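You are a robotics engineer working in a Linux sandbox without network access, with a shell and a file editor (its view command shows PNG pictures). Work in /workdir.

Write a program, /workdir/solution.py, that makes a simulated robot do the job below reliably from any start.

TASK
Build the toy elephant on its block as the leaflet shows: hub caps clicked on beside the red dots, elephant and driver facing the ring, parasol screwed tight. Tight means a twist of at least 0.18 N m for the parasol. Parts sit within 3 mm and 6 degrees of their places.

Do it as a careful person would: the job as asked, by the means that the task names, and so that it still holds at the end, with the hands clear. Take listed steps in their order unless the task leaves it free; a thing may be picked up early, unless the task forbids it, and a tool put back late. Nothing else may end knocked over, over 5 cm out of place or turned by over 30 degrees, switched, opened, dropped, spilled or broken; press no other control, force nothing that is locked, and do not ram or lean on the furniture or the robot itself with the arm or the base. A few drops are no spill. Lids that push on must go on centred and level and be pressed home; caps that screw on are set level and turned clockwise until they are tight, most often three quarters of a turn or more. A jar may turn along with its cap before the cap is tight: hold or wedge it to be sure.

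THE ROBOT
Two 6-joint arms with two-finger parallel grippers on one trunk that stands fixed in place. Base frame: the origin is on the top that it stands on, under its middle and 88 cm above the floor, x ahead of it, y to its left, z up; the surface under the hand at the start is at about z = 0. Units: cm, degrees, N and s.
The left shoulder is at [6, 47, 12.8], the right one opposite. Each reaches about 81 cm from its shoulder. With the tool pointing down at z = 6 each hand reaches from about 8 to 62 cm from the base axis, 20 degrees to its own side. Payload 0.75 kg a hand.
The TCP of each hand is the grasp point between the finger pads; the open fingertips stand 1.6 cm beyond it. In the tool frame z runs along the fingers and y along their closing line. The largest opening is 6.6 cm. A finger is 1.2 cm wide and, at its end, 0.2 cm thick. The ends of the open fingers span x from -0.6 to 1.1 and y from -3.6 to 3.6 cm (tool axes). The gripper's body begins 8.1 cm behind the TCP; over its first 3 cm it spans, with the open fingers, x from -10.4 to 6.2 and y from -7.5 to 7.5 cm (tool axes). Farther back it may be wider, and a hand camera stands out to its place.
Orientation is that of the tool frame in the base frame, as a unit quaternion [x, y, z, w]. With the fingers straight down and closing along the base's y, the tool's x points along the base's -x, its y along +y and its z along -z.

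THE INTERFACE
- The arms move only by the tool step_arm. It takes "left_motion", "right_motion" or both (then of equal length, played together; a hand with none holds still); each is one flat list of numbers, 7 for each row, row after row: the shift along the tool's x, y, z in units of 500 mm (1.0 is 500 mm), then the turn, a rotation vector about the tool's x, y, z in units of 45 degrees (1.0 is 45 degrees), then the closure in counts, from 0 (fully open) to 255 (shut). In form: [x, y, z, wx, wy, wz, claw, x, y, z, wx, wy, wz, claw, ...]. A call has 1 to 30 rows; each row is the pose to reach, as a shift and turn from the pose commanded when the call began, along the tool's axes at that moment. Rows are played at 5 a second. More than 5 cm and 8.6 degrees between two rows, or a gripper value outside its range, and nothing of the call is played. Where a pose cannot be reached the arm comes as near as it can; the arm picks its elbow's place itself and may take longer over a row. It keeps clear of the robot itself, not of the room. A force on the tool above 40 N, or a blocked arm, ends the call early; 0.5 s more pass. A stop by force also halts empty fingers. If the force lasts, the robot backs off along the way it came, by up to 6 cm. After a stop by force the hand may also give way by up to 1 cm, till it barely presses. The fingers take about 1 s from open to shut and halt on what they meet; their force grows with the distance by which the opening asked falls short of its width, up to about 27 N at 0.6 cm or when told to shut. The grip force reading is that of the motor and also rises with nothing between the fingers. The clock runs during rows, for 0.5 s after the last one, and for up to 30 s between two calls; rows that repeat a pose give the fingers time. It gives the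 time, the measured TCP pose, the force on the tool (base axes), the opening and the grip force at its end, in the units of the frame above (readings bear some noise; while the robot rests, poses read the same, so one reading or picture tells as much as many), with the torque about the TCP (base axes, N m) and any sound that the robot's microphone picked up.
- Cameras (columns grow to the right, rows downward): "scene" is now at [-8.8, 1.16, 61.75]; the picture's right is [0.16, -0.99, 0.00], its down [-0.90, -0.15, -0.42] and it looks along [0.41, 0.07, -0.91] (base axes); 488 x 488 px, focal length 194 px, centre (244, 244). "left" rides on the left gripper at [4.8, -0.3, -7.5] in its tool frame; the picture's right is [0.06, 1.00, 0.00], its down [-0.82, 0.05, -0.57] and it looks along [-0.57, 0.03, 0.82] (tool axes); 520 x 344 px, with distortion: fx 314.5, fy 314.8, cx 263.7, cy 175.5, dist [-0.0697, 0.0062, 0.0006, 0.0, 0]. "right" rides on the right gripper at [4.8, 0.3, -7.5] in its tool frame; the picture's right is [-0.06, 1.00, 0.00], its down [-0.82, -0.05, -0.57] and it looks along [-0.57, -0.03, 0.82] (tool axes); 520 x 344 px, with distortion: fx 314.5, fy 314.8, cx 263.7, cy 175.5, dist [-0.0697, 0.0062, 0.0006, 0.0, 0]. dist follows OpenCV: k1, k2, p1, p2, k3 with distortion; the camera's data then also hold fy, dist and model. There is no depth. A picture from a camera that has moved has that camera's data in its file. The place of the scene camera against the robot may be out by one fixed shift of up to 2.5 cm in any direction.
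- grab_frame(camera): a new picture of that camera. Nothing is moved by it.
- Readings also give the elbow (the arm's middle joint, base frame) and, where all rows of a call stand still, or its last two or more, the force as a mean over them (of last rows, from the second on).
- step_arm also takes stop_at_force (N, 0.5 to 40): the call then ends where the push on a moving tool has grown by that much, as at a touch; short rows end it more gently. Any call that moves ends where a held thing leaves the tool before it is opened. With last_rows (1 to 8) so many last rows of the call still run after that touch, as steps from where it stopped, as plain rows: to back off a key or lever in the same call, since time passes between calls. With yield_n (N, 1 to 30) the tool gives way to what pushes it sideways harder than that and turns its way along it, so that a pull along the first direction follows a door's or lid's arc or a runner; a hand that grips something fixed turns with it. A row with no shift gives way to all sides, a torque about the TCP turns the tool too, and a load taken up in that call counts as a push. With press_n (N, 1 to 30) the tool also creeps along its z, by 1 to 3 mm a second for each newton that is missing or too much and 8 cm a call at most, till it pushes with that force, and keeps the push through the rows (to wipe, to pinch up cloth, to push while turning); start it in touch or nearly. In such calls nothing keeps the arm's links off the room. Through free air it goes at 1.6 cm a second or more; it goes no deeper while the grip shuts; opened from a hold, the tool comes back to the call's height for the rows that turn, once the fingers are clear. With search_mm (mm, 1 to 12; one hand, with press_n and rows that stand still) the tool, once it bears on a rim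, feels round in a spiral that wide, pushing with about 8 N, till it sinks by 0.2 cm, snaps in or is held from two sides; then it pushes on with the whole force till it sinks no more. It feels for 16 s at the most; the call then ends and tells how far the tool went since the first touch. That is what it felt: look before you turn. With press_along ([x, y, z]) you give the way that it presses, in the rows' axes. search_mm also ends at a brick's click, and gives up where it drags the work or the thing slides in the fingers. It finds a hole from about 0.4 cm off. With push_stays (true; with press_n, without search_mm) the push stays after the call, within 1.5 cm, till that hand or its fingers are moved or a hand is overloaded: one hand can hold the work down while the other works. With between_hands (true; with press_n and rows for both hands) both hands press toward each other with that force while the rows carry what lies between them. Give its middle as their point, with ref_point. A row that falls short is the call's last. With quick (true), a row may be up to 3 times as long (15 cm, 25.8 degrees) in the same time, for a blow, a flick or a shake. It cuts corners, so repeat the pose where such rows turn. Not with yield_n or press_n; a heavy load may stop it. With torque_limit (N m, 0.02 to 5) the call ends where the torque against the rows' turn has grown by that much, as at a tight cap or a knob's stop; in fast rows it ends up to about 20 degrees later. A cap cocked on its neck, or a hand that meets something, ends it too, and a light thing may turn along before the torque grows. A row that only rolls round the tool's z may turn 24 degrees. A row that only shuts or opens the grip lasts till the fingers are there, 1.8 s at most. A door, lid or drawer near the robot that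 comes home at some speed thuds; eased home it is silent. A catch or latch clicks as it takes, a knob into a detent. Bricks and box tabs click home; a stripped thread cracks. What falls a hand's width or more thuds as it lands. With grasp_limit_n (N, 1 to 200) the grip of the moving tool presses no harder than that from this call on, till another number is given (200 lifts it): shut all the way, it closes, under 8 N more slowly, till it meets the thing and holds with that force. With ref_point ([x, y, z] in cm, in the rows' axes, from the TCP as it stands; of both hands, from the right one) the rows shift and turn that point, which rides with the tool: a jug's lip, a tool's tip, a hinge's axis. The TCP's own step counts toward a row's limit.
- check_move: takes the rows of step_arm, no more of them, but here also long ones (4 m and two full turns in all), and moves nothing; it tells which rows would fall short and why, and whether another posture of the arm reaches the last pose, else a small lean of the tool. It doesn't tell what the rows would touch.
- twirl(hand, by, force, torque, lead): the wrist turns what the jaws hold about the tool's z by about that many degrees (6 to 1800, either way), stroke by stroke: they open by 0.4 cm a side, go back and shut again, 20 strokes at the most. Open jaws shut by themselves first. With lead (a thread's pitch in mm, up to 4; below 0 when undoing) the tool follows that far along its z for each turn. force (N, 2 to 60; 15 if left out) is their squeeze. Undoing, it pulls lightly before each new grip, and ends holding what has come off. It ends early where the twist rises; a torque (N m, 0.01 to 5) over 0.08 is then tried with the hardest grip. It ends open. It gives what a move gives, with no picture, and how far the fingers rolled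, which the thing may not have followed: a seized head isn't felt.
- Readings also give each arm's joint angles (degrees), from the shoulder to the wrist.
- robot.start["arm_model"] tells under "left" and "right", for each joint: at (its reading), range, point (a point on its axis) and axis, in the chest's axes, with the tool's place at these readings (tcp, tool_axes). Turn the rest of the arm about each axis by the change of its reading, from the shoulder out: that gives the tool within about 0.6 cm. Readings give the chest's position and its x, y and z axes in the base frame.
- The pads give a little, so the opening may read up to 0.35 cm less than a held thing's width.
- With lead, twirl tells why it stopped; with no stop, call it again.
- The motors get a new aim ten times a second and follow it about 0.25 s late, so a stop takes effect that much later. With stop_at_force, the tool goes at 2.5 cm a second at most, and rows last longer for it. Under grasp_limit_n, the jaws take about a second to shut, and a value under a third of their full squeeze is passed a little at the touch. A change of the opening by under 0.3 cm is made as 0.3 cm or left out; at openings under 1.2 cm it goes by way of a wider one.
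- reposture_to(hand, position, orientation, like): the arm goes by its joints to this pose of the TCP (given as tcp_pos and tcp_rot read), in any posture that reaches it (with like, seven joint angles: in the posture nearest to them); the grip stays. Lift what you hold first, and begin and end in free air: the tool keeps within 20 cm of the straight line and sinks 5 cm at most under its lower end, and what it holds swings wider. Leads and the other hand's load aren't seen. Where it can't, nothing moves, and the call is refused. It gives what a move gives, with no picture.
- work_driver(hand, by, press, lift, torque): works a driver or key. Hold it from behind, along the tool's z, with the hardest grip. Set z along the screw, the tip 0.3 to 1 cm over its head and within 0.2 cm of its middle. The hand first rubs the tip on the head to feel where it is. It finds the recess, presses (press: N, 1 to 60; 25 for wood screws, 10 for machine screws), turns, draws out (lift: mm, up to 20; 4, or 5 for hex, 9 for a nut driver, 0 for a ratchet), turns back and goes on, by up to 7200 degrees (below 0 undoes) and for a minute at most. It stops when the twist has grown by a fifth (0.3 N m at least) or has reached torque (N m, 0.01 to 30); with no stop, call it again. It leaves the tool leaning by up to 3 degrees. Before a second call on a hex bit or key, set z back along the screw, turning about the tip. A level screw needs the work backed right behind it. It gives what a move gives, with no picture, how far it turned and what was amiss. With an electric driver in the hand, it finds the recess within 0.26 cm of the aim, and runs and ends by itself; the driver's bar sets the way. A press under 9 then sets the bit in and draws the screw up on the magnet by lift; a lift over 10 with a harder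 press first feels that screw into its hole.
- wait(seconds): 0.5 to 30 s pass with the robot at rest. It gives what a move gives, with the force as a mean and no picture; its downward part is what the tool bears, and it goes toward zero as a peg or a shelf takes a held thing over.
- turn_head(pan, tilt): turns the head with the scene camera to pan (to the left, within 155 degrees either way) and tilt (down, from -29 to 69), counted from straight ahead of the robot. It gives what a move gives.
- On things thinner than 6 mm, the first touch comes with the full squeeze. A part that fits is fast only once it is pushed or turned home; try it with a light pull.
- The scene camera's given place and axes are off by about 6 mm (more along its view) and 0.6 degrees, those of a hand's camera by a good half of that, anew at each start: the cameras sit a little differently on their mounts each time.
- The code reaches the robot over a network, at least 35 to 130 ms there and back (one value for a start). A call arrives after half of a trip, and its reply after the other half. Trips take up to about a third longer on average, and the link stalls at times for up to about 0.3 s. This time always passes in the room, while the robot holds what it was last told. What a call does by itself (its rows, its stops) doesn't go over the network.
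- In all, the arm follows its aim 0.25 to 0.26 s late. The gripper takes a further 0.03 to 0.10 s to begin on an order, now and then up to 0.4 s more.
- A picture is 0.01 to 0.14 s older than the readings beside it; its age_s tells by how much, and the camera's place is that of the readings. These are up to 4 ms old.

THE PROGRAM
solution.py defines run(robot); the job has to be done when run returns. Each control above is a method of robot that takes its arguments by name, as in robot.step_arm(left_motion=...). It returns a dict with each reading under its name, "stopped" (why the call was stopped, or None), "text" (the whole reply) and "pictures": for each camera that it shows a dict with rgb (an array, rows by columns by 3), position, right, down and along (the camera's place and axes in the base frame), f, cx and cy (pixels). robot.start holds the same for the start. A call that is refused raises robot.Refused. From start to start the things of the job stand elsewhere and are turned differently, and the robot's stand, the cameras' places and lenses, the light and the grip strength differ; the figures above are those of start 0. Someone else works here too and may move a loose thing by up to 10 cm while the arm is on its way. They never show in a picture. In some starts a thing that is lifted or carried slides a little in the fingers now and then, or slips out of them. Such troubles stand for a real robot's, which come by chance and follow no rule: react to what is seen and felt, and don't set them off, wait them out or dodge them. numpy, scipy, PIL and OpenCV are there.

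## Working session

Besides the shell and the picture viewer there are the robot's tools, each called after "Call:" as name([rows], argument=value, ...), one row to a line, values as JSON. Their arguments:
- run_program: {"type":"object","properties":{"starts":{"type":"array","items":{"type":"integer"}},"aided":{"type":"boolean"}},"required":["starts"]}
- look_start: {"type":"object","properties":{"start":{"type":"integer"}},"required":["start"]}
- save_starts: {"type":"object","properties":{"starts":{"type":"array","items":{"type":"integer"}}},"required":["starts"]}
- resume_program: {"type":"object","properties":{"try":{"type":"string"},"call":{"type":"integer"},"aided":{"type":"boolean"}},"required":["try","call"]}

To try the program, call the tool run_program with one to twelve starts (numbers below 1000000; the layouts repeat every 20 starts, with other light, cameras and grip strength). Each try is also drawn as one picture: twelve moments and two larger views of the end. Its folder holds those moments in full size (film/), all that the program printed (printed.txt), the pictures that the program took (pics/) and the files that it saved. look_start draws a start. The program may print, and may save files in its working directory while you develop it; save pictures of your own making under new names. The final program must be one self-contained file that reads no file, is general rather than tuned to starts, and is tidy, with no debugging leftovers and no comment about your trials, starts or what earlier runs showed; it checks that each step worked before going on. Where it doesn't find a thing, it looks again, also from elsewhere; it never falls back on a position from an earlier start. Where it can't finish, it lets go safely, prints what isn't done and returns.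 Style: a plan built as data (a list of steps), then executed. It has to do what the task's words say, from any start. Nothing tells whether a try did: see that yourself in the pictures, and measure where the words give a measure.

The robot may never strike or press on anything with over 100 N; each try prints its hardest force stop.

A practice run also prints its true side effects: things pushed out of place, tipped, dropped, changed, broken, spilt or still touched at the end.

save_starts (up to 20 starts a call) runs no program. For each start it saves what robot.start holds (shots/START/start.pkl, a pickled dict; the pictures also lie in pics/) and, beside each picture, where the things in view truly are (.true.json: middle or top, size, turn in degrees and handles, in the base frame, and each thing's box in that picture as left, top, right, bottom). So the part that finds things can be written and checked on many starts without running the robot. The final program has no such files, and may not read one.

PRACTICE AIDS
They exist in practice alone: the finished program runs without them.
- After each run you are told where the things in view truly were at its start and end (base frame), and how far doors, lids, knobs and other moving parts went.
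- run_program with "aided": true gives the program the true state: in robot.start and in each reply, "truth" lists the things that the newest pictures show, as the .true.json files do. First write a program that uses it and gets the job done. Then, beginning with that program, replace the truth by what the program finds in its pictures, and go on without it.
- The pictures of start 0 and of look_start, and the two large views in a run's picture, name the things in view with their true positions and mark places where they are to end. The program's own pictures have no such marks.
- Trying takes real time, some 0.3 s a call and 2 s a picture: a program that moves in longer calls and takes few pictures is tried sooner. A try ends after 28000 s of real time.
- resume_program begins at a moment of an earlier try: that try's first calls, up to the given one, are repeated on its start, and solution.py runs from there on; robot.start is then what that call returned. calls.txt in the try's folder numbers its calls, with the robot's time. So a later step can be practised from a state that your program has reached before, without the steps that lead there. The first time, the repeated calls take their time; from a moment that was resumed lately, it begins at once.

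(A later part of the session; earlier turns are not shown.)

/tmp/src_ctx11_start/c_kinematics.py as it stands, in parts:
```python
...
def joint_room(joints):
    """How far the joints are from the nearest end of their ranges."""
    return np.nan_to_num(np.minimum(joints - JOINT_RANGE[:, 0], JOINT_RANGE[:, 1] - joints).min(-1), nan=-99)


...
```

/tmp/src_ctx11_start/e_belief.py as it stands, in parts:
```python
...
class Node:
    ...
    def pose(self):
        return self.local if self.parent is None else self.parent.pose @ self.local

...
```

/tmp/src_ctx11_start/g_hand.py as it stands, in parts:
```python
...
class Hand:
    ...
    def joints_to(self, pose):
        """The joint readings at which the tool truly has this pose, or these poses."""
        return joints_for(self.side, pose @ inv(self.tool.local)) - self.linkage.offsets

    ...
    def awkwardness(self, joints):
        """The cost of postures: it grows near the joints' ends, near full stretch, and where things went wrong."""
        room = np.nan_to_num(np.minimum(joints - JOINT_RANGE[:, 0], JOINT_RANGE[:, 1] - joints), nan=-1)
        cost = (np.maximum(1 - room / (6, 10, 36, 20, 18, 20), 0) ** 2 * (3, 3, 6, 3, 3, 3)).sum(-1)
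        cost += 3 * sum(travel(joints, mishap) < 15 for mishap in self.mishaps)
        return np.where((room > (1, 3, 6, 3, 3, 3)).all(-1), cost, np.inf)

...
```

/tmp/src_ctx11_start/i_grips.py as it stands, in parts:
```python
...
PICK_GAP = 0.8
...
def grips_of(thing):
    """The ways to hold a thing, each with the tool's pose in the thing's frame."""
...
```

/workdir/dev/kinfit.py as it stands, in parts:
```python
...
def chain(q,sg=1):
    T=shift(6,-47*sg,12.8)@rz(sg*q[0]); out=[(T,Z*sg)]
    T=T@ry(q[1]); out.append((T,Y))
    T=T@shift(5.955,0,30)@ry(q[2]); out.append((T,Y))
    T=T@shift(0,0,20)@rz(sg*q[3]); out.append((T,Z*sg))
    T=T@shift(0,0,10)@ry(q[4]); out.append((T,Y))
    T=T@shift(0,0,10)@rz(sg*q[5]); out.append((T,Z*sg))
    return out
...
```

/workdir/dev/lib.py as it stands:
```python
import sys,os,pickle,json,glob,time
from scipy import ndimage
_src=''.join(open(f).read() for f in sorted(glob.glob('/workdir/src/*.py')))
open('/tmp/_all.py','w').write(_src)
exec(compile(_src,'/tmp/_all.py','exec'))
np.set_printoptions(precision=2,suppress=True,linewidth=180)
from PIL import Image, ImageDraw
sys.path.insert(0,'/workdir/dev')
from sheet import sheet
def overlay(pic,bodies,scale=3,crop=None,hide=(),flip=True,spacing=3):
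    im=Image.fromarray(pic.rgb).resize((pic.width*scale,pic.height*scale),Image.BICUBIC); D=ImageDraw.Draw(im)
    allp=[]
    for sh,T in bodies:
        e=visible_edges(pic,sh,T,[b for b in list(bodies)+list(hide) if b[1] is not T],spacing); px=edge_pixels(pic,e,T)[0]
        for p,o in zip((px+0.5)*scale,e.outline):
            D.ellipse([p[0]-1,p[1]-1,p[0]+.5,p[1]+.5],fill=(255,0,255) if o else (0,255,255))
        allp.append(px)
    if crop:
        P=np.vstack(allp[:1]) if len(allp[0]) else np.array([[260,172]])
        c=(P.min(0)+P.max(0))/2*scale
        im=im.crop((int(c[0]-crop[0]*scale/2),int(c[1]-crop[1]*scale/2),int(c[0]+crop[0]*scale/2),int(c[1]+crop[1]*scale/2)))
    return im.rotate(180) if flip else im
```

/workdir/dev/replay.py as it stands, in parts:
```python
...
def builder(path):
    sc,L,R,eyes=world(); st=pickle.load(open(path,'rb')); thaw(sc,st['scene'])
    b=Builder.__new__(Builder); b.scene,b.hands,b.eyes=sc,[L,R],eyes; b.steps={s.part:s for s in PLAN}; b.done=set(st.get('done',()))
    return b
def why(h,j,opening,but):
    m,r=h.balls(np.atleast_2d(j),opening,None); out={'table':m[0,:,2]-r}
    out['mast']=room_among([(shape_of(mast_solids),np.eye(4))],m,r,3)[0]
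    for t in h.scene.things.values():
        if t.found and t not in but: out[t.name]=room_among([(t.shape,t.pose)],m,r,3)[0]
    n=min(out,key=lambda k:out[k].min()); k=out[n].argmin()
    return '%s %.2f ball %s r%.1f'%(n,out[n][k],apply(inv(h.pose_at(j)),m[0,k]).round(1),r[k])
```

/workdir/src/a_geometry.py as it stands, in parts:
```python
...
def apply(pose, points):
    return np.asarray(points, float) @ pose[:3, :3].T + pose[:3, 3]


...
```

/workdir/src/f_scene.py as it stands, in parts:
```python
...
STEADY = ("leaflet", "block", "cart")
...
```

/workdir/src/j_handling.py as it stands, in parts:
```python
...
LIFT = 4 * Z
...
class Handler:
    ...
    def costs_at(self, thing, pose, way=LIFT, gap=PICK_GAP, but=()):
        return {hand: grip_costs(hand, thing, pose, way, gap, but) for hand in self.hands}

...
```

```bash
cd /workdir; awk '/STEP driver/{f=1} f' runs/048_start102/log.txt | cut -c1-230 | head -90
```

```text
[412 752] STEP driver
[414 760] move right rows/pace 1.0 err [ 0.05 -0.03 -0.04] at [ 42.83 -14.44   6.42] F [ 3.7  4.  -1.4] op 6.60
[415 760] look right block:0.64/168 rear_axle:0.00/2? cart:0.68/28 driver:0.60/187 rack:0.55/116 rear_wheel:0.52/48 rear_cap:0.00/0? front_wheel:0.66/81 front_cap:0.62/31 front_axle:0.00/0? cpu 0.2
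[415 760] PICK driver right cost 3.7 lean -10 z [-0.1  -0.13 -0.99]
[417 774] move right rows/pace 1.0 err [0.05 0.07 0.07] at [ 40.89 -12.45   6.12] F [-3.1 -4.4 -3.3] op 6.60
[418 774] look right rack:0.67/546 holder:0.82/56 driver:0.68/221 parasol:0.71/40 front_cap:0.73/45 cpu 0.1
[419 776] move right rows/pace 0.3 err [-0.    0.04  0.16] at [ 40.63 -12.73   4.44] F [-6.3 -6.  -3. ] op 6.60
[420 776] look right rack:0.65/495 driver:0.61/258 holder:0.84/56 parasol:0.00/6? cpu 0.1
[421 778] grip right 6.60 -> 6.6 0.2
[422 780] move right rows/pace 0.2 err [-0.01  0.07  0.04] at [ 40.39 -12.98   2.15] F [-2.9 -2.1 -3.8] op 6.60
[423 780] look right driver:0.51/329 rack:0.59/344 holder:0.83/50 parasol:0.00/0? cpu 0.1
[424 782] grip right 0.00 -> 1.58 29.9
[425 785] move right rows/pace 0.25 err [-0.04 -0.04  0.07] at [ 40.37 -13.02   6.3 ] F [ 3.3  2.5 -0.3] op 1.58
[426 785] look right rack:0.65/319 driver:0.54/293 holder:0.68/20? parasol:0.00/0? front_cap:0.70/45 cpu 0.1
[427 789] REPLY step_arm stopped in row 9 (right hand): the held thing left the tool; the commanded pose is now the measured one {'stopped in row 9 (right hand)': 'the held thing left the tool; the commanded pose is now the measur
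[429 790] move right rows/pace 0.75 err [  4.38 -13.59   0.78] at [ 37.97 -15.55  20.12] F [6.  5.8 3.3] op 0.00
[429 790] TROUBLE the right hand was stopped on its way
[429 790] STATE 10
[430 797] move right rows/pace 1.0 err [0.01 0.01 0.01] at [ 28.07 -46.49  30.38] F [6.1 0.9 4.8] op 0.00
[431 797] headfit rest 0.70/111
[431 797] headfit rack 0.75/174
[431 797] headfit holder 0.79/25
[431 797] search scene driver True [ 34.66 -19.01   1.18] up [-1.    0.    0.01] share 0.64
[432 804] move right rows/pace 1.0 err [ 0.02 -0.13  0.15] at [ 34.07 -26.46  11.58] F [3.1 2.4 0.4] op 0.00
[433 806] grip right 6.60 -> 6.58 0.1
[434 806] look right rack:0.63/842 parasol:0.63/315 holder:0.84/100 block:0.71/134 driver:0.46/137 front_wheel:0.68/116 rear_wheel:0.64/107 front_axle:0.00/0? front_cap:0.67/51 rear_cap:0.65/50 cart:0.37/38! rear_axle:0.00/0? cpu 
[434 806] search right driver True [ 34.76 -19.01   1.  ] up [-0.49  0.87 -0.02] share 0.58
[435 806] look right rack:0.63/847 parasol:0.63/314 holder:0.84/99 block:0.72/134 driver:0.56/141 front_wheel:0.69/116 rear_wheel:0.63/106 front_axle:0.00/0? front_cap:0.67/51 rear_cap:0.65/50 cart:0.35/38! rear_axle:0.00/0? cpu 0
[435 806] CONFIRM driver True
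[435 806] STEP driver
[436 811] move right rows/pace 1.0 err [-0.07 -0.05 -0.12] at [ 36.87 -20.77   5.42] F [-2.8 -2.5 -3.1] op 6.58
[437 811] look right rack:0.53/606 driver:0.58/173 front_wheel:0.65/25 front_cap:0.00/0? front_axle:0.00/0? cpu 0.1
[437 811] TROUBLE no hand reaches the driver or its place
[437 811] STATE 11
[439 820] move right rows/pace 1.0 err [-0.06  0.02  0.02] at [ 27.97 -46.49  30.38] F [2.6 0.1 0.6] op 6.58
[440 820] headfit rest 0.71/111
[440 820] headfit rack 0.76/175
[440 820] headfit holder 0.79/25
[440 820] headfit driver 0.68/26
[441 825] move right rows/pace 1.0 err [ 0.02 -0.02  0.  ] at [ 34.13 -26.25  11.03] F [4.  4.1 1.1] op 6.58
[442 825] look right rack:0.61/845 parasol:0.63/329 holder:0.85/98 driver:0.68/134 block:0.76/102 front_wheel:0.69/104 rear_wheel:0.63/95 front_cap:0.68/54 rear_cap:0.64/54 front_axle:0.00/0? rear_axle:0.00/0? cart:0.30/18? cpu 0.
[442 825] CONFIRM driver True
[442 825] STEP driver
[444 835] move right rows/pace 1.0 err [-0.06 -0.02 -0.03] at [ 35.78 -16.41   5.3 ] F [-2.8 -3.3 -3. ] op 6.58
[445 835] look right rack:0.62/526 holder:0.79/99 driver:0.55/226 parasol:0.00/1? cpu 0.1
[445 835] TROUBLE no hand reaches the driver or its place
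[445 835] STATE 12
[446 842] move right rows/pace 1.0 err [-0.05  0.01  0.01] at [ 28.   -46.49  30.37] F [ 1.6 -0.8  2. ] op 6.58
[447 842] headfit rest 0.70/111
[447 842] headfit rack 0.75/174
[447 842] headfit holder 0.79/25
[447 842] headfit driver 0.70/23
[448 847] move right rows/pace 1.0 err [ 0.06 -0.03  0.04] at [ 34.19 -26.27  11.07] F [3.2 3.5 0.8] op 6.58
[449 847] look right rack:0.62/842 parasol:0.64/329 holder:0.85/96 driver:0.66/130 block:0.75/107 front_wheel:0.70/105 rear_wheel:0.63/97 front_cap:0.69/54 rear_cap:0.65/54 front_axle:0.00/0? rear_axle:0.00/0? cart:0.40/24? cpu 0.
[449 847] CONFIRM driver True
[449 847] STEP driver
[450 850] move right rows/pace 1.0 err [-0.03 -0.01  0.09] at [ 33.01 -21.12   5.39] F [-4.3 -4.2 -3.8] op 6.58
[451 850] look right rack:0.73/516 driver:0.63/207 holder:0.78/105 cpu 0.1
[451 850] TROUBLE no hand reaches the driver or its place
[451 850] STATE 13
[452 856] move right rows/pace 1.0 err [ 0.05  0.02 -0.09] at [ 28.1  -46.54  30.27] F [ 0.1 -0.1 -2.3] op 6.58
[453 856] headfit rest 0.70/111
[453 856] headfit rack 0.75/174
[453 856] headfit holder 0.79/25
[453 856] headfit driver 0.65/24
[454 861] move right rows/pace 1.0 err [ 0.02 -0.01 -0.01] at [ 34.09 -26.26  11.12] F [-2.1 -2.3 -3.8] op 6.58
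[455 861] look right rack:0.62/849 parasol:0.64/328 holder:0.85/99 driver:0.67/133 block:0.74/110 front_wheel:0.71/105 rear_wheel:0.61/97 front_cap:0.67/54 rear_cap:0.64/54 front_axle:0.00/0? rear_axle:0.00/0? cart:0.38/23? cpu 0.
[455 861] CONFIRM driver True
[455 861] STEP driver
[456 867] move right rows/pace 1.0 err [-0.01 -0.03 -0.02] at [ 36.43 -18.44   5.82] F [ 0.7  0.3 -2.2] op 6.58
[457 867] look right rack:0.63/548 driver:0.55/186 holder:0.84/90 cpu 0.1
[459 879] move right rows/pace 1.0 err [0.06 0.04 0.03] at [ 32.65 -17.25   5.09] F [-0.3  0.1 -0.2] op 6.58
[460 879] look right rack:0.63/373 driver:0.58/194 holder:0.76/139 cpu 0.1
[460 879] TROUBLE no hand reaches the driver or its place
[460 879] STATE 14
[461 885] move right rows/pace 1.0 err [-0.07 -0.03  0.02] at [ 27.97 -46.54  30.44] F [ 2.6 -0.1  1. ] op 6.58
[462 885] headfit rest 0.70/111
[462 885] headfit rack 0.76/174
[462 885] headfit holder 0.79/25
[462 885] headfit driver 0.66/20
[463 890] move right rows/pace 1.0 err [ 0.01 -0.08 -0.03] at [ 34.21 -26.3   10.79] F [-0.6  0.4 -2.7] op 6.58
[464 890] look right rack:0.60/842 parasol:0.65/335 holder:0.84/103 driver:0.60/113 block:0.76/100 front_wheel:0.69/97 rear_wheel:0.69/85 front_cap:0.68/54 rear_cap:0.63/52 front_axle:0.00/0? rear_axle:0.00/0? cart:0.00/4? cpu 0.2
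[464 890] CONFIRM driver True
[464 890] STEP driver
[465 896] move right rows/pace 1.0 err [-0.07 -0.02 -0.05] at [ 28.83 -18.44   6.94] F [-2.9 -4.4 -5.3] op 6.58
[466 896] look right rack:0.57/626 holder:0.75/118 driver:0.54/139 parasol:0.72/91 rear_wheel:0.00/0? rear_cap:0.00/0? rear_axle:0.00/0? front_cap:0.00/0? cpu 0.1
[468 906] move right rows/pace 1.0 err [-0.    0.08 -0.  ] at [ 37.85 -17.94   5.02] F [ 0.2  0.2 -1.9] op 6.58
[469 906] look right rack:0.63/531 driver:0.46/190 holder:0.83/68 cpu 0.1
[471 916] move right rows/pace 1.0 err [ 0.07  0.12 -0.08] at [ 33.45 -19.81   5.55] F [1.6 2.1 0.1] op 6.58
[472 916] look right rack:0.70/531 driver:0.57/172 holder:0.81/80 cpu 0.1
```

```bash
cd /workdir; cat src/i_grips.py; grep -n "def driver_solids" -A16 src/c_models.py; ls runs/048_start102/states; python3 dev/show.py 048_start102 437 445 2>&1 | tail -3
```

```text
# ---------------------------------------------------------------- ways to hold a part

# The fingers close on `middle` along the thing's y axis, turned about z by `facing`, or about x by `roll`. They
# touch it with one of the `pads` (x and z in the tool's frame), the first being best. The tool points along the
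# thing's -z axis, turned likewise, and then leans about the closing line, at best by `lean`.
Pinch = namedtuple("Pinch", "middle facing width pads lean leans cost roll", defaults=[0, 0])
RIM_PADS, PADS = [(-0.05, 1.1), (0.05, 1.35)], [(0.3, 0.9), (0.3, 1.35)]
PINCHES = {
    "axle": [Pinch((0, 0, 0), 0, 4.76, RIM_PADS, -120, (-170, -80)), Pinch((0, 0, 0), 0, 4.76, RIM_PADS, 40, (30, 50))],
    "wheel": [Pinch((0, 0, 0), 0, 4.76, RIM_PADS, 60, (10, 90))],
    "cap": [Pinch((0, 0, 0.78), 0, 1.6, [(0.35, 1.33)], 60, (10, 120)),
            *(Pinch((0, 0, 0.77), 0, 1.53, [(0.35, 1.33)], 0, (0, 0), 3, roll) for roll in (90, -90))],
    "elephant": [Pinch((-0.3, 0, 5.5), facing, 4.92, [(0.3, 0.7)], 0, (-60, 60)) for facing in (0, 180)],
    "saddle": [Pinch((0, 0, -1.6), 0, 5.6, PADS, -10, (-130, 130)),
               *(Pinch((0, y, 0), 90, 4.0, PADS[:1], 0, (-30, 30), 4 + abs(y)) for y in (-1, 0, 1))],
    "seat": [Pinch((0, 0, 1.86), 0, 4.16, PADS, -10, (-140, 140))],
    "driver": [*(Pinch((0, 0, 0.75), facing, 1.75, [(0.3, 1.3)], 0, (-110, 110), facing / 60) for facing in (0, 180)),
               *(Pinch((0, 0, 3.55), facing, 1.4, [(0.3, 1.1)], 0, (-70, 70), 5) for facing in range(0, 360, 30))],
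    "parasol": [Pinch((0, 0, 5.2), 0, 4.8, PADS, -10, (-120, 120))],
    "rest": [Pinch((1.2, y, 2.5), facing, 1.78, PADS[:1], 0, (-30, 30)) for y in (-3.4, 3.4) for facing in (0, 180)],
    "rack": [Pinch((-3.2, 0, 1.5), facing, 2.36, PADS[1:], 0, (-30, 30)) for facing in (90, 270)],
    "holder": [Pinch((0, 0, 1.3), 0, 6.0, PADS, 0, (-50, 50))],
}
Grip = namedtuple("Grip", "pose middle width cost")
Hold = namedtuple("Hold", "cost hand grip turned")
# How much wider than a thing the fingers are taken to be as they come to it.
PICK_GAP = 0.8


@lru_cache
def grips_of(thing):
    """The ways to hold a thing, each with the tool's pose in the thing's frame."""
    grips = [Grip(shift(pinch.middle) @ rz(pinch.facing) @ rx(pinch.roll) @ ry(lean) @ DOWN @ shift(-x, 0, -z),
                  np.array(pinch.middle, float), pinch.width, pinch.cost + abs(lean - pinch.lean) / 25 + 1.5 * rank)
             for pinch in PINCHES[thing.name.split()[-1]] for rank, (x, z) in enumerate(pinch.pads)
             for lean in range(pinch.leans[0], pinch.leans[1] + 1, 10)]
    return [grip for grip in grips for balls in [np.vstack([HAND_BALLS, finger_balls(grip.width + PICK_GAP)])]
            if (thing.shape.tree.query(apply(grip.pose, balls[:, :3]))[0] > balls[:, 3]).all()]


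@lru_cache
def look_alikes(thing):
    """The turns that leave a thing looking the same."""
    turns = [rz(angle) for angle in np.arange(0, 360, 360 / (thing.kind.spins or 36))]
    return np.array(turns + [rx(180) @ turned for turned in turns if thing.name.endswith("wheel")])


def passage(tools, way):
    """The poses that a tool passes at a thing: there, backed off from it, and along the thing's way out."""
    shares = np.linspace(0, 1, int(norm(way) / 2.5) + 2)[1:]
    return np.array([tools, tools @ shift(0, 0, -STAND_OFF), *(shift(way * share) @ tools for share in shares)])


def hold_costs(hand, tools, opening, way, but, least=0.12):
    """How awkward these tool poses are, with the fingers so far open, on a thing that comes or goes by some shift."""
    joints = hand.joints_to(passage(tools, way))
    costs = np.where(abs(joints - joints[0]).max((0, -1)) < 50, hand.awkwardness(joints).max(0), np.inf)
    room = np.ones(costs.shape)
    for stage in joints:
        left = (costs < np.inf) & (room > least)
        if left.any():
            rooms = hand.clearance(stage[left], min(opening, FULL_OPENING), but=but, most=1.0, alone=True)
            room[left] = np.minimum(room[left], rooms)
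    return np.where(room > least, costs + 4 * (1 - room) ** 3, np.inf)


def grip_costs(hand, thing, pose, way, gap, but):
    """The cost of each grip on a thing at some pose, for each of the thing's look-alike turns."""
    grips = grips_of(thing)
    tools = pose @ look_alikes(thing) @ np.array([grip.pose for grip in grips])[:, None]
    costs, widths = np.empty(tools.shape[:2]), np.array([grip.width for grip in grips])
    for width in set(widths):
        costs[widths == width] = hold_costs(hand, tools[widths == width], width + gap, way, [thing, *but])
    return costs


def best_hold(thing, pick_costs, place_costs=None):
    """The best hand and grip, given each hand's costs where the thing lies and where it is to go."""
    grips, holds = grips_of(thing), []
    for hand, costs in pick_costs.items():
        totals = costs.min(1) + [grip.cost for grip in grips] + (place_costs[hand].min(1) if place_costs else 0)
        best = totals.argmin()
        holds.append(Hold(totals[best], hand, grips[best], look_alikes(thing)[costs[best].argmin()]))
    return min(holds, key=lambda hold: hold.cost)


117:def driver_solids():
118-    """From the middle of its underside; it faces along -x."""
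119-    return [lathe([(0.83, 0), (0.83, 0.9)]),
120-            lathe([(0.82, 0.9), (0.61, 1.26), (0.59, 1.5), (0.75, 2.12), (0.72, 2.31), (0.52, 2.57), (0.3, 2.72)],
121-                  colour=GREEN),
122-            egg((0.52, 0.52, 0.54), shift(0, 0, 3.1), 16),
123-            egg((0.7, 0.7, 0.4), shift(0, 0, 3.55), colour=WHITE),
124-            hose([(-0.55, -0.68, 0.44), (-1.15, -0.66, 0.48), (-1.28, -0.33, 0.45), (-1.28, 0.33, 0.45),
125-                  (-1.15, 0.66, 0.48), (-0.55, 0.68, 0.44)], [0.26] * 6, weight=0.7),
126-            *(hose([(-0.05, 0.74 * side, 2.22), (-0.6, 0.89 * side, 1.64), (-1.24, 0.33 * side, 1.72)], [0.17] * 3,
127-                   weight=0.7) for side in (1, -1))]
128-
129-
130-def parasol_solids():
131-    """From the mouth of its sleeve."""
132-    return [lathe([(0.6, 0), (0.6, 1.37), (0.3, 1.78), (0.3, 4.78)], sides=16),
133-            lathe([(2.4, 4.78), (2.4, 5.62)], sides=36),
0.pkl
1.pkl
10.pkl
11.pkl
12.pkl
13.pkl
14.pkl
15.pkl
16.pkl
2.pkl
3.pkl
4.pkl
5.pkl
6.pkl
7.pkl
8.pkl
9.pkl
    return self.things[name]
           ~~~~~~~~~~~^^^^^^
KeyError: '445'
```

View /tmp/a.png

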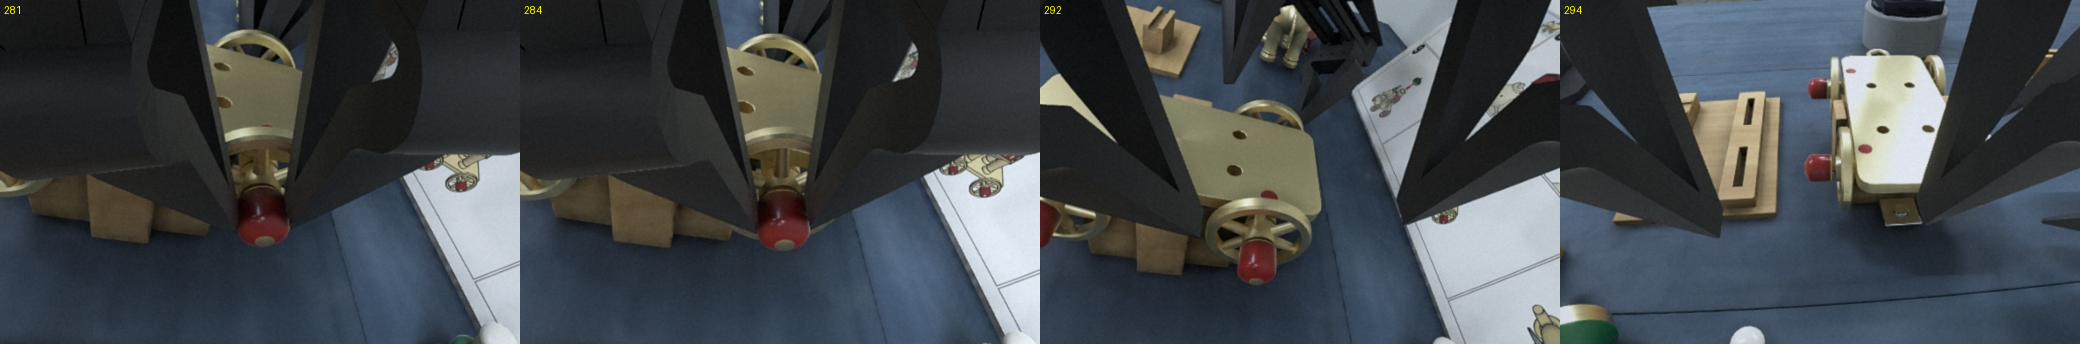

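```bash
cd /workdir; cat dev/show.py; python3 dev/show.py 048_start102 437,445,451 2>&1 | tail -3
```

```text
"""show.py run call[,call..] [things] : the looks with the fitted models drawn over them"""
exec(open('/workdir/dev/replay.py').read())
run=sys.argv[1]; calls=sys.argv[2].split(','); names=sys.argv[3].replace('_',' ').split(',') if len(sys.argv)>3 and sys.argv[3]!='-' else None
scale=int(sys.argv[4]) if len(sys.argv)>4 else 2
crop=tuple(map(int,sys.argv[5].split(','))) if len(sys.argv)>5 else None
ims=[]
for c in calls:
    sc,L,R,eyes,cam,p,d=load(f'/workdir/runs/{run}/looks/{c}.pkl','after')
    view=inv(cam.pose)
    allb=sc.bodies(cam)
    if names==['none']: bodies=[]; 
    elif names: bodies=[b for n in names for b in allb if (n=='fingers' and b[0] is sc.hands[d['side']].fingers and np.allclose(b[1],view@sc.hands[d['side']].tool.pose)) or (n!='fingers' and b[0] is sc[n].shape and np.allclose(b[1],view@sc[n].pose))]
    else: bodies=allb
    im=overlay(p,bodies,scale,crop,[b for b in allb if all(b is not x for x in bodies)]) if bodies else Image.fromarray(p.rgb).resize((p.width*scale,p.height*scale),Image.BICUBIC).rotate(180)
    ImageDraw.Draw(im).text((4,4),c,fill=(255,255,0)); ims.append(im)
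cols=max(1,min(len(ims),2100//ims[0].width)); rows=-(-len(ims)//cols)
S=Image.new('RGB',(cols*ims[0].width,rows*ims[0].height))
for k,im in enumerate(ims): S.paste(im,(k%cols*ims[0].width,k//cols*ims[0].height))
S.save('/tmp/a.png')
```

View /tmp/a.png

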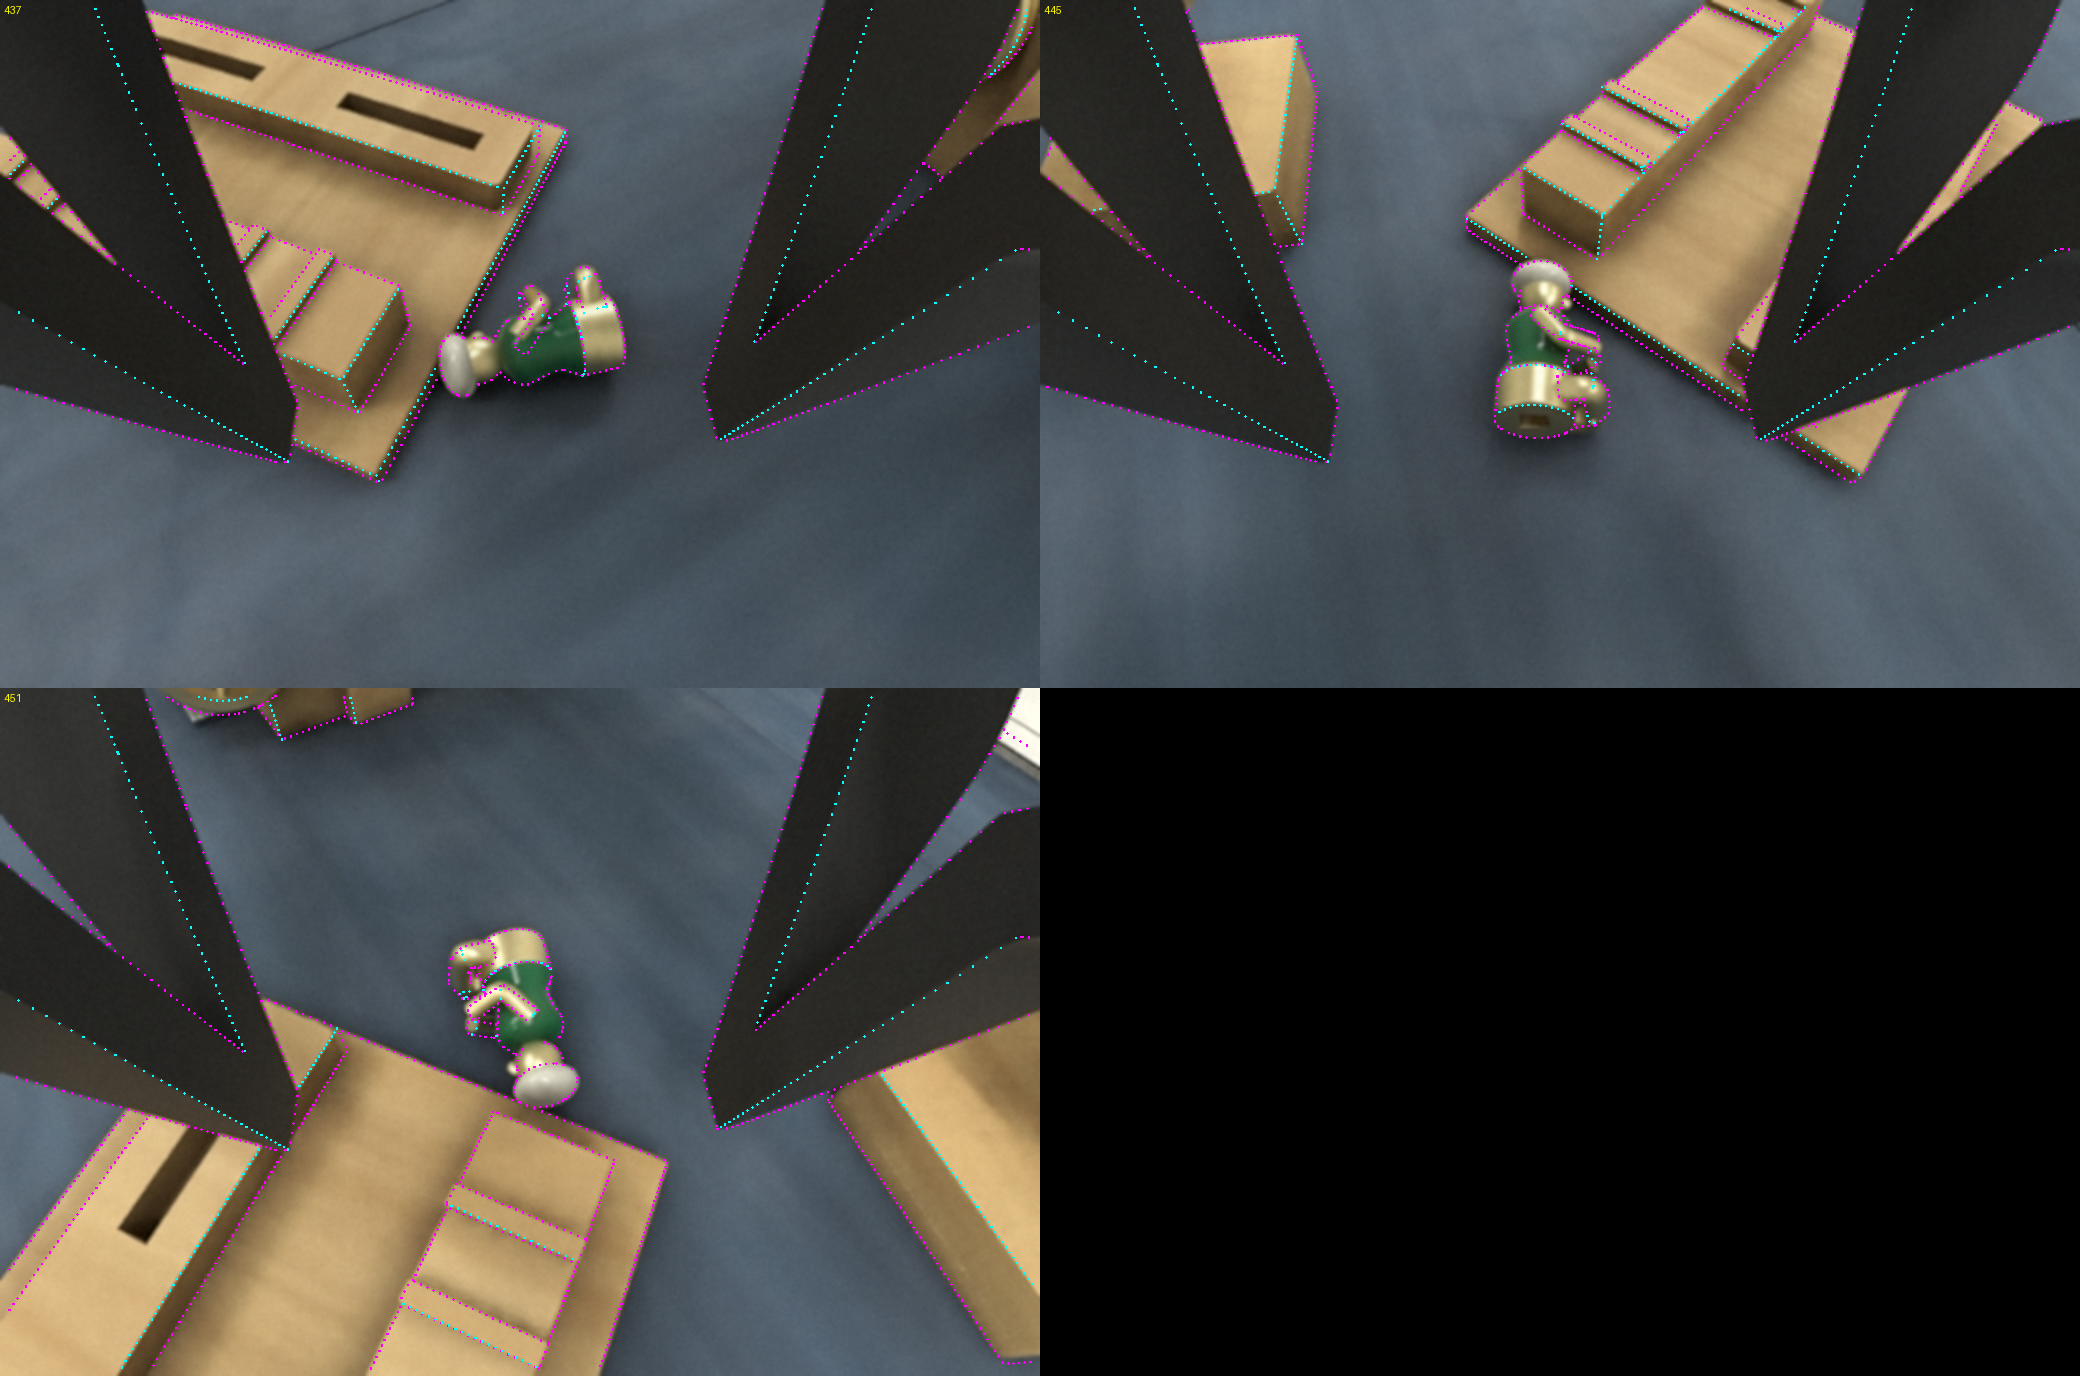

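```bash
cd /workdir; cat dev/replay.py; cat dev/dry.py | head -60
```

```text
"""offline copies of saved states"""
import sys; sys.path.insert(0,'/workdir/dev')
from lib import *
_h=open('/workdir/dev/hooks.py').read()
exec(_h[_h.index('def freeze'):_h.index('def wrap_method')])
class Fake:
    def __init__(s): s.start=pickle.load(open('/workdir/shots/0/start.pkl','rb'))
def world():
    r=Fake(); sc=Scene(); L,R=(Hand(r,sc,s) for s in SIDES); eyes=Eyes(r,sc)
    return sc,L,R,eyes
def load(path,which='before'):
    d=pickle.load(open(path,'rb')); sc,L,R,eyes=world()
    st=d[which]; thaw(sc,pickle.loads(st) if isinstance(st,bytes) else st)
    cam=eyes.head if d['side']=='scene' else sc.hands[d['side']].camera
    p=Picture(d['frame']); p.table_tint=cam.table_tint if cam.table_tint is not None else p.measure_table()
    if d['side']!='scene' and which=='before': sc.hands[d['side']].take_pose(p.read_pose@inv(cam.mount))
    return sc,L,R,eyes,cam,p,d
def builder(path):
    sc,L,R,eyes=world(); st=pickle.load(open(path,'rb')); thaw(sc,st['scene'])
    b=Builder.__new__(Builder); b.scene,b.hands,b.eyes=sc,[L,R],eyes; b.steps={s.part:s for s in PLAN}; b.done=set(st.get('done',()))
    return b
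def why(h,j,opening,but):
    m,r=h.balls(np.atleast_2d(j),opening,None); out={'table':m[0,:,2]-r}
    out['mast']=room_among([(shape_of(mast_solids),np.eye(4))],m,r,3)[0]
    for t in h.scene.things.values():
        if t.found and t not in but: out[t.name]=room_among([(t.shape,t.pose)],m,r,3)[0]
    n=min(out,key=lambda k:out[k].min()); k=out[n].argmin()
    return '%s %.2f ball %s r%.1f'%(n,out[n][k],apply(inv(h.pose_at(j)),m[0,k]).round(1),r[k])
"""dry.py layouts: the whole plan with a perfect robot and perfect knowledge; reports costs, relays and the least clearance"""
exec(open('/workdir/dev/truescene.py').read())
class Refused(Exception): pass
OUT=[]
def fake_play(self,aims,**o):
    self.aim=np.array(aims[-1]); STAT['rows']+=len(aims); STAT['calls']+=1
    return True
def fake_follow(self,path,pace=1.0,free=True,**o):
    p=spaced(self.side,np.vstack([self.joints,path]),pace); STAT['rows']+=len(p)+3; STAT['calls']+=1+len(p)//27
    fine=spaced(self.side,np.vstack([self.joints,path]),0.15,False)
    but=self.scene.family(self.held) if self.held else []
    r=self.clearance(fine,but=but,alone=True).min(); r2=self.clearance(fine,but=list(self.scene.things.values())).min()
    if min(r,r2)<0.1 and not (sys._getframe(2).f_code.co_name in ('push','back','let_go','unbrace') and r2>0.1): OUT.append(f'<{self.side[0]} tight {r:.2f} {r2:.2f} {sys._getframe(1).f_code.co_name}/{sys._getframe(2).f_code.co_name}>')
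    self.linkage.joints=np.array(path[-1]); self.linkage.correct(0); self.aim=self.joints
    return True
def fake_grip(self,opening,limit=200):
    self.opening=round(opening,2) if opening>0 else STAT['width']; STAT['calls']+=1; STAT['rows']+=6
Hand.play,Hand.follow,Hand.grip=fake_play,fake_follow,fake_grip
Hand.take_aim=lambda s,*a,**k:None
def fake_look(self,hand,slacks=None,**k):
    STAT['looks']+=1; self.scene.sounds='snap'
    return {t:True for t in self.scene.things.values()}
Eyes.look=fake_look
def fake_study(self,thing):
    OUT.append("study:%s"%bool(self.go_and_see(thing.middle, 14, 60, thing.pose[:3, 0], [thing])))
Eyes.study=fake_study
_g=Handler.grasp
def grasp(self,thing,hold):
    STAT['width']=hold.grip.width; g=hold.grip.pose
    OUT.append(f"{thing.name.replace('front ','f').replace('rear ','r')[:5]}:{hold.hand.side[0]}{hold.cost:.0f}/{np.degrees(np.arctan2(-g[0,2],-g[2,2])):.0f}")
    return _g(self,thing,hold)
Handler.grasp=grasp
def fake_screw(self,step):
    part=self.scene[step.part]; hold,arc=self.plan_strokes(part); OUT.append(f'screw {hold.hand.side[0]}{hold.cost:.0f}/{arc}'); self.approach(part,hold)
Fitter.screw=fake_screw
def dry(s,plan=PLAN):
    global STAT
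    STAT=dict(rows=0,calls=0,looks=0); OUT.clear(); w=layout(s)
    if not w: return
    b=Builder.__new__(Builder); b.scene,b.hands,b.eyes=w[0],list(w[1:3]),w[3]; b.steps={st.part:st for st in PLAN}; b.done=set(); t0=time.time()
    try:
        for st in plan:
            for h in b.hands: h.park()
            b.carry_out(st)
    except Trouble as e: OUT.append(f'FAIL {st.part}: {e}')
    print(s,'%.0fs'%(time.time()-t0),' '.join(OUT),STAT['calls'],STAT['looks'],flush=True)
    return b
if __name__=='__main__':
    for s in map(int,sys.argv[1].split(',')): dry(s)
```

```bash
cd /workdir; ls dev; cat > /tmp/t.py <<'EOF'
exec(open('/workdir/dev/replay.py').read())
for k in (11,12,13):
    b=builder(f'/workdir/runs/048_start102/states/{k}.pkl'); sc=b.scene; d=sc['driver']
    print(k,d.middle,d.pose[2,:3],'low',apply(d.pose,d.shape.vertices)[:,2].min())
    loose=[t for t in sc.things.values() if t.found and t.parent is None and t.name not in STEADY and t is not d]
    c=b.costs_at(d,d.pose,LIFT,PICK_GAP,list(chain(*map(sc.family,loose))))
    print([np.isfinite(v).sum() for v in c.values()])
    h=b.hands[1]; res=[]
    for g in grips_of(d):
        tool=d.pose@g.pose
        if tool[2,2]<-0.7:
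            j=h.joints_to(tool)
            if joint_room(j)>=0: res.append((why(h,j,g.width+PICK_GAP,[d,*loose]),g.middle,round(tool[2,2],2),round(tool[2,1],2),h.awkwardness(j)))
    for r in sorted(res,key=lambda r:-float(r[0].split()[1]))[:5]: print('  ',r)
EOF
python3 /tmp/t.py; sed -n 1,60p src/c_models.py
```

```text
an1.py
an2.py
an3.py
ba.py
base0.py
build.py
chk.py
crop.py
dry.py
dryall.sh
ent.py
fit1.pkl
fit1.py
fric.py
gba.py
hooks.py
kin0.py
kinerr.py
kinfit.py
lg.sh
lib.py
m_cart.py
m_finger.py
mk.py
ov.sh
plot.py
refine.py
relook.py
replay.py
shape0.pkl
sheet.py
show.py
stiff.py
sub.py
t_search.py
topview.py
tr.py
truescene.py
tune.py
tw.py
x_feel.py
x_hyst.py
x_job.py
x_leaf.py
x_reach.py
x_settle.py
x_survey.py
x_torque.py
x_tw.py
x_tw2.py
x_tw3.py
x_tw4.py
x_tw5.py
zoom.py
11 [ 34.73 -18.93   0.78] [-0.14  0.99 -0.03] low -0.21257206847517818
[np.int64(0), np.int64(0)]
   ('parasol -0.35 ball [ 0.  -5.6 -8.8] r2.9', array([0.  , 0.  , 3.55]), np.float64(-0.92), np.float64(0.14), array(0.))
   ('table -0.36 ball [-0.1 -1.2  1.6] r0.0', array([0.  , 0.  , 3.55]), np.float64(-0.86), np.float64(0.37), array(2.15))
   ('table -0.39 ball [0.8 1.3 1.6] r0.0', array([0.  , 0.  , 3.55]), np.float64(-0.86), np.float64(-0.37), array(1.23))
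   ('parasol -0.56 ball [ 0.   5.6 -8.8] r2.9', array([0.  , 0.  , 3.55]), np.float64(-0.92), np.float64(-0.14), array(0.))
   ('parasol -0.87 ball [ 0.  -5.6 -8.8] r2.9', array([0.  , 0.  , 3.55]), np.float64(-0.84), np.float64(0.14), array(0.15))
12 [ 34.75 -18.92   0.78] [-0.04  1.   -0.04] low -0.23498696413326992
[np.int64(0), np.int64(0)]
   ('table 0.02 ball [-0.2  1.2  1.6] r0.0', array([0.  , 0.  , 3.55]), np.float64(-0.92), np.float64(-0.04), array(0.05))
   ('table -0.01 ball [ 0.8 -1.3  1.6] r0.0', array([0.  , 0.  , 3.55]), np.float64(-0.92), np.float64(0.04), array(0.03))
   ('table -0.01 ball [-0.1  1.2  1.6] r0.0', array([0.  , 0.  , 3.55]), np.float64(-0.84), np.float64(-0.04), array(0.46))
   ('table -0.06 ball [ 0.8 -1.3  1.6] r0.0', array([0.  , 0.  , 3.55]), np.float64(-0.84), np.float64(0.04), array(0.39))
   ('parasol -0.08 ball [-0.   5.6 -8.8] r2.9', array([0.  , 0.  , 3.55]), np.float64(-0.74), np.float64(-0.04), array(1.11))
13 [ 34.72 -18.93   0.89] [-0.12  0.99 -0.04] low -0.10712268595390151
[np.int64(0), np.int64(0)]
   ('parasol -0.05 ball [ 0.  -5.6 -8.8] r2.9', array([0.  , 0.  , 3.55]), np.float64(-0.92), np.float64(0.12), array(0.))
   ('parasol -0.23 ball [-0.   5.6 -8.8] r2.9', array([0.  , 0.  , 3.55]), np.float64(-0.92), np.float64(-0.12), array(0.01))
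   ('table -0.30 ball [-0.1 -1.2  1.6] r0.0', array([0.  , 0.  , 3.55]), np.float64(-0.85), np.float64(0.39), array(1.64))
   ('table -0.32 ball [-0.1 -1.2  1.6] r0.0', array([0.  , 0.  , 3.55]), np.float64(-0.77), np.float64(0.39), array(inf))
   ('table -0.33 ball [0.8 1.3 1.6] r0.0', array([0.  , 0.  , 3.55]), np.float64(-0.85), np.float64(-0.39), array(1.27))
# ---------------------------------------------------------------- the things' shapes


def finger_solids(opening):
    """Both fingers in the tool's frame. Each is a loop; a row holds x, z and thickness outside, then inside."""
    loop = np.array([(-0.15, 1.60, 0.16, 0.20, -0.17, 0.55), (0.85, 1.59, 0.17, 0.22, -0.17, 0.55),
                     (1.91, -3.88, 2.08, 1.02, -4.34, 1.68), (2.74, -4.75, 1.95, 1.91, -5.28, 1.71),
                     (2.75, -5.28, 1.92, 1.93, -5.44, 1.74), (2.41, -5.75, 1.89, 1.80, -5.58, 1.90),
                     (-2.80, -5.75, 1.93, -1.78, -5.55, 1.69), (-2.18, -3.88, 1.98, -1.12, -3.75, 1.67),
                     (-1.72, -2.65, 1.63, -0.94, -3.28, 1.56)])
    x, z = loop[:, [3, 3, 0, 0]], loop[:, [4, 4, 1, 1]]
    y = opening / 2 - 0.014 + 0.105 * (1.6 - z) + loop[:, [5, 5, 2, 2]] * (0, 1, 1, 0)
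    rings = np.stack([x, y, z], -1)
    return [loft(half, BLACK, closed=True) for half in (rings, rings[:, ::-1] * (1, -1, 1))]


def cart_solids():
    """From the middle of the deck's top; x points away from the ring, y away from the red dots."""
    solids = [prism(rounded(14.0, 6.4, 0.8), -0.65, 0), ring(0.79, 0.14, shift(-7.74, 0, -0.24))]
    solids += [spot(0.35, shift(x, y, 0), HOLE) for x in (-2.31, 2.69) for y in (-1.35, 1.35)]
    for x in (-4.42, 4.42):
        solids += [spot(0.39, shift(x, -2.58, 0), RED),
                   lathe([(0.72, -3.18), (0.72, 3.18)], shift(x, 0, -1.35) @ rx(90))]
        solids += [spot(0.34, shift(x, 3.18 * end, -1.35) @ rx(-90 * end), HOLE) for end in (1, -1)]
    return solids


def stand_solids():
    """The block that the cart rests on, in the frame of a cart that lies squarely on it."""
    return [box((-3.49, -3.36, -5.63), (3.49, 3.36, -0.65), colour=WOOD),
            *(box((-1.08, 3.36 * side, -5.63), (1.08, 4.05 * side, -0.22), colour=WOOD) for side in (1, -1))]


def wheel_solids():
    """From the hub's middle, with z along the bore."""
    return [lathe([(1.95, -0.26), (2.38, -0.26), (2.38, 0.26), (1.95, 0.26)], sides=36, closed=True),
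            lathe([(0.41, -0.5), (0.7, -0.5), (0.7, 0.5), (0.41, 0.5)], closed=True)]


def axle_solids():
    """From the middle of its wheel, with z toward the tip."""
    return [wheel_solids()[0], lathe([(0.7, -0.5), (0.7, 0.5)]),
            lathe([(0.29, 0.5), (0.29, 8.05), (0.22, 8.15), (0.22, 8.75), (0.17, 8.87)], sides=16)]


def cap_solids():
    """From the middle of its mouth, with z toward the closed end."""
    return [lathe([(0.79, 0), (0.79, 0.08)]),
            lathe([(0.8, 0.08), (0.8, 1.05), (0.72, 1.24), (0.55, 1.4), (0.29, 1.53)], colour=RED),
            spot(0.29, rx(180), HOLE), spot(0.28, shift(0, 0, 1.53), BRASS)]


def rest_solids():
    """The axle rest; the axles' tips point along x."""
    solids = [box((-6.0, -6.5, 0), (6.0, 6.5, 0.5), colour=WOOD)]
    for y in (-3.4, 3.4):
        solids += [box((-1.5, y + 0.38 * side, 0.5), (3.5, y + 0.89 * side, 3.14), colour=WOOD) for side in (1, -1)]
    return solids
```

```bash
cd /workdir; ls runs | wc -l; for r in runs/*; do [ -f $r/log.txt ] || continue; awk -v r=$r '/STEP /{st=$4" "$5} /held thing left|has left the fingers/{print r, st, $1,$2, substr($0,index($0,$3),60); f=6} f>0 && /search|move/ {print "      " substr($0,1,150); f--; if($0~/search/) f=0}' $r/log.txt; done | cut -c1-170; ls runs | sed 's/_start/ /' | awk '{print $1}' | uniq -c | awk '$1>1{printf "%s:%s ",$2,$1}'
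```

```text
91
runs/014_start0  [27 67] REPLY step_arm stopped in row 10 (left hand): the held thing
      [28 68] move left rows/pace 0.75 err [ 3.55 -0.59  0.16] at [ 9.91 11.41  5.95] F [-0.2  1.5 -1.1] op 0.00
runs/015_start3  [124 241] REPLY step_arm stopped in row 8 (right hand): the held thing
      [125 242] move right rows/pace 0.25 err [-0.06 -0.09 -0.62] at [ 19.12 -10.18   7.44] F [-0.8 -2.  -2.2] op 0.00
runs/015_start3  [125 242] TROUBLE the front wheel has left the fingers
runs/015_start3  raise Trouble(f"the {thing.name} has left the fingers")
runs/015_start3  <run_path>.Trouble: the front wheel has left the fingers
runs/031_start46 parasol  [435 796] REPLY step_arm stopped in row 9 (right hand): the held thing
      [437 798] move right rows/pace 0.75 err [ 10.27 -23.21 -14.92] at [ 33.72 -25.65   7.95] F [ 4.2  4.2 -0.4] op 0.00
      [438 802] move right rows/pace 1.0 err [-0.16 -0.01 -0.22] at [ 28.21 -47.08  29.94] F [ 5.  -0.2  2.8] op 0.00
      [439 802] search scene parasol True [ 46.75 -35.3    3.05] up [ 0.65  0.01 -0.76] share 0.65
runs/031_start50 front cap [266 524] REPLY step_arm stopped in row 4 (right hand): the held thing
      [268 526] move right rows/pace 0.75 err [21.29 -2.08  3.99] at [32.64 -7.85  8.81] F [-0.4  2.  -0.7] op 0.00
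      [269 531] move right rows/pace 1.0 err [-0.19 -0.05  0.01] at [ 28.39 -46.42  30.27] F [ 2.3 -0.7  1.2] op 0.00
      [271 531] search scene front cap True [36.34 -7.37  0.8 ] up [1. 0. 0.] share 0.00
runs/031_start57 rear wheel [222 450] REPLY step_arm stopped in row 7 (right hand): the held thing
      [224 452] move right rows/pace 0.25 err [ 0.01  0.02 -1.  ] at [9.38 2.95 6.38] F [-0.1  2.5 -1.6] op 0.00
runs/031_start57 rear wheel [224 452] TROUBLE the rear wheel has left the fingers
      [225 458] move right rows/pace 1.0 err [ 0.05  0.14 -0.11] at [ 27.83 -47.62  30.2 ] F [4.6 0.4 2. ] op 0.00
      [227 458] search scene rear wheel True [7.32 3.27 2.38] up [ 1.   -0.   -0.01] share 0.74
runs/031_start57 rear wheel [243 497] REPLY step_arm stopped in row 10 (right hand): the held thin
      [245 499] move right rows/pace 0.25 err [0.04 0.03 0.22] at [8.2  2.96 7.48] F [ 0.7  4.8 -0.8] op 0.00
runs/031_start57 rear wheel [245 499] TROUBLE the rear wheel has left the fingers
      [246 505] move right rows/pace 1.0 err [-0.05  0.08 -0.  ] at [ 27.73 -47.68  30.3 ] F [ 0.1  1.  -3.7] op 0.00
      [248 505] search scene rear wheel True [3.52 4.55 2.38] up [ 1. -0. -0.] share 0.79
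runs/034_start29 seat  [400 738] REPLY step_arm stopped in row 7 (left hand): the held thing 
      [402 739] move left rows/pace 0.25 err [ 0.11 -0.13 -0.96] at [20.71 32.29  5.87] F [-1.4  2.7 -1.2] op 0.00
runs/034_start29 seat  [402 739] TROUBLE the seat has left the fingers
      [403 744] move left rows/pace 1.0 err [0.17 0.13 0.04] at [27.49 47.09 30.3 ] F [3.1 1.5 3.2] op 0.00
      [404 744] search scene seat True [20.59 32.52  0.98] up [0. 0. 1.] share 0.71
runs/037_start38 front axle [28 62] REPLY step_arm stopped in row 6 (left hand): the held thing 
      [30 64] move left rows/pace 0.75 err [-5.82  9.01  3.31] at [17.61 25.13 10.19] F [ 1.1 -2.7  0. ] op 0.00
      [31 69] move left rows/pace 1.0 err [ 0.    0.02 -0.09] at [28.18 46.99 30.23] F [ 2.5 -0.6  1.3] op 0.00
      [34 78] move left rows/pace 1.0 err [-0.1   0.15 -0.06] at [21.26 25.69 15.33] F [-0.3  0.  -2. ] op 0.00
      [37 85] move left rows/pace 1.0 err [ 0.03 -0.06 -0.08] at [18.33 30.64  6.91] F [ 2.  -0.3 -2.9] op 6.55
      [39 92] move left rows/pace 1.0 err [ 0.01 -0.07  0.04] at [28.17 46.87 30.34] F [3.  0.7 1.2] op 6.55
      [42 99] move left rows/pace 1.0 err [-0.05 -0.02 -0.04] at [24.41 29.49 17.14] F [-1.2  0.9 -2.1] op 6.55
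runs/048_start102 driver  [427 789] REPLY step_arm stopped in row 9 (right hand): the held thing
      [429 790] move right rows/pace 0.75 err [  4.38 -13.59   0.78] at [ 37.97 -15.55  20.12] F [6.  5.8 3.3] op 0.00
      [430 797] move right rows/pace 1.0 err [0.01 0.01 0.01] at [ 28.07 -46.49  30.38] F [6.1 0.9 4.8] op 0.00
      [431 797] search scene driver True [ 34.66 -19.01   1.18] up [-1.    0.    0.01] share 0.64
005:3 006:3 007:2 008:2 009:2 012:2 014:2 017:3 027:4 029:4 031:8 034:8 037:8 048:8 
```

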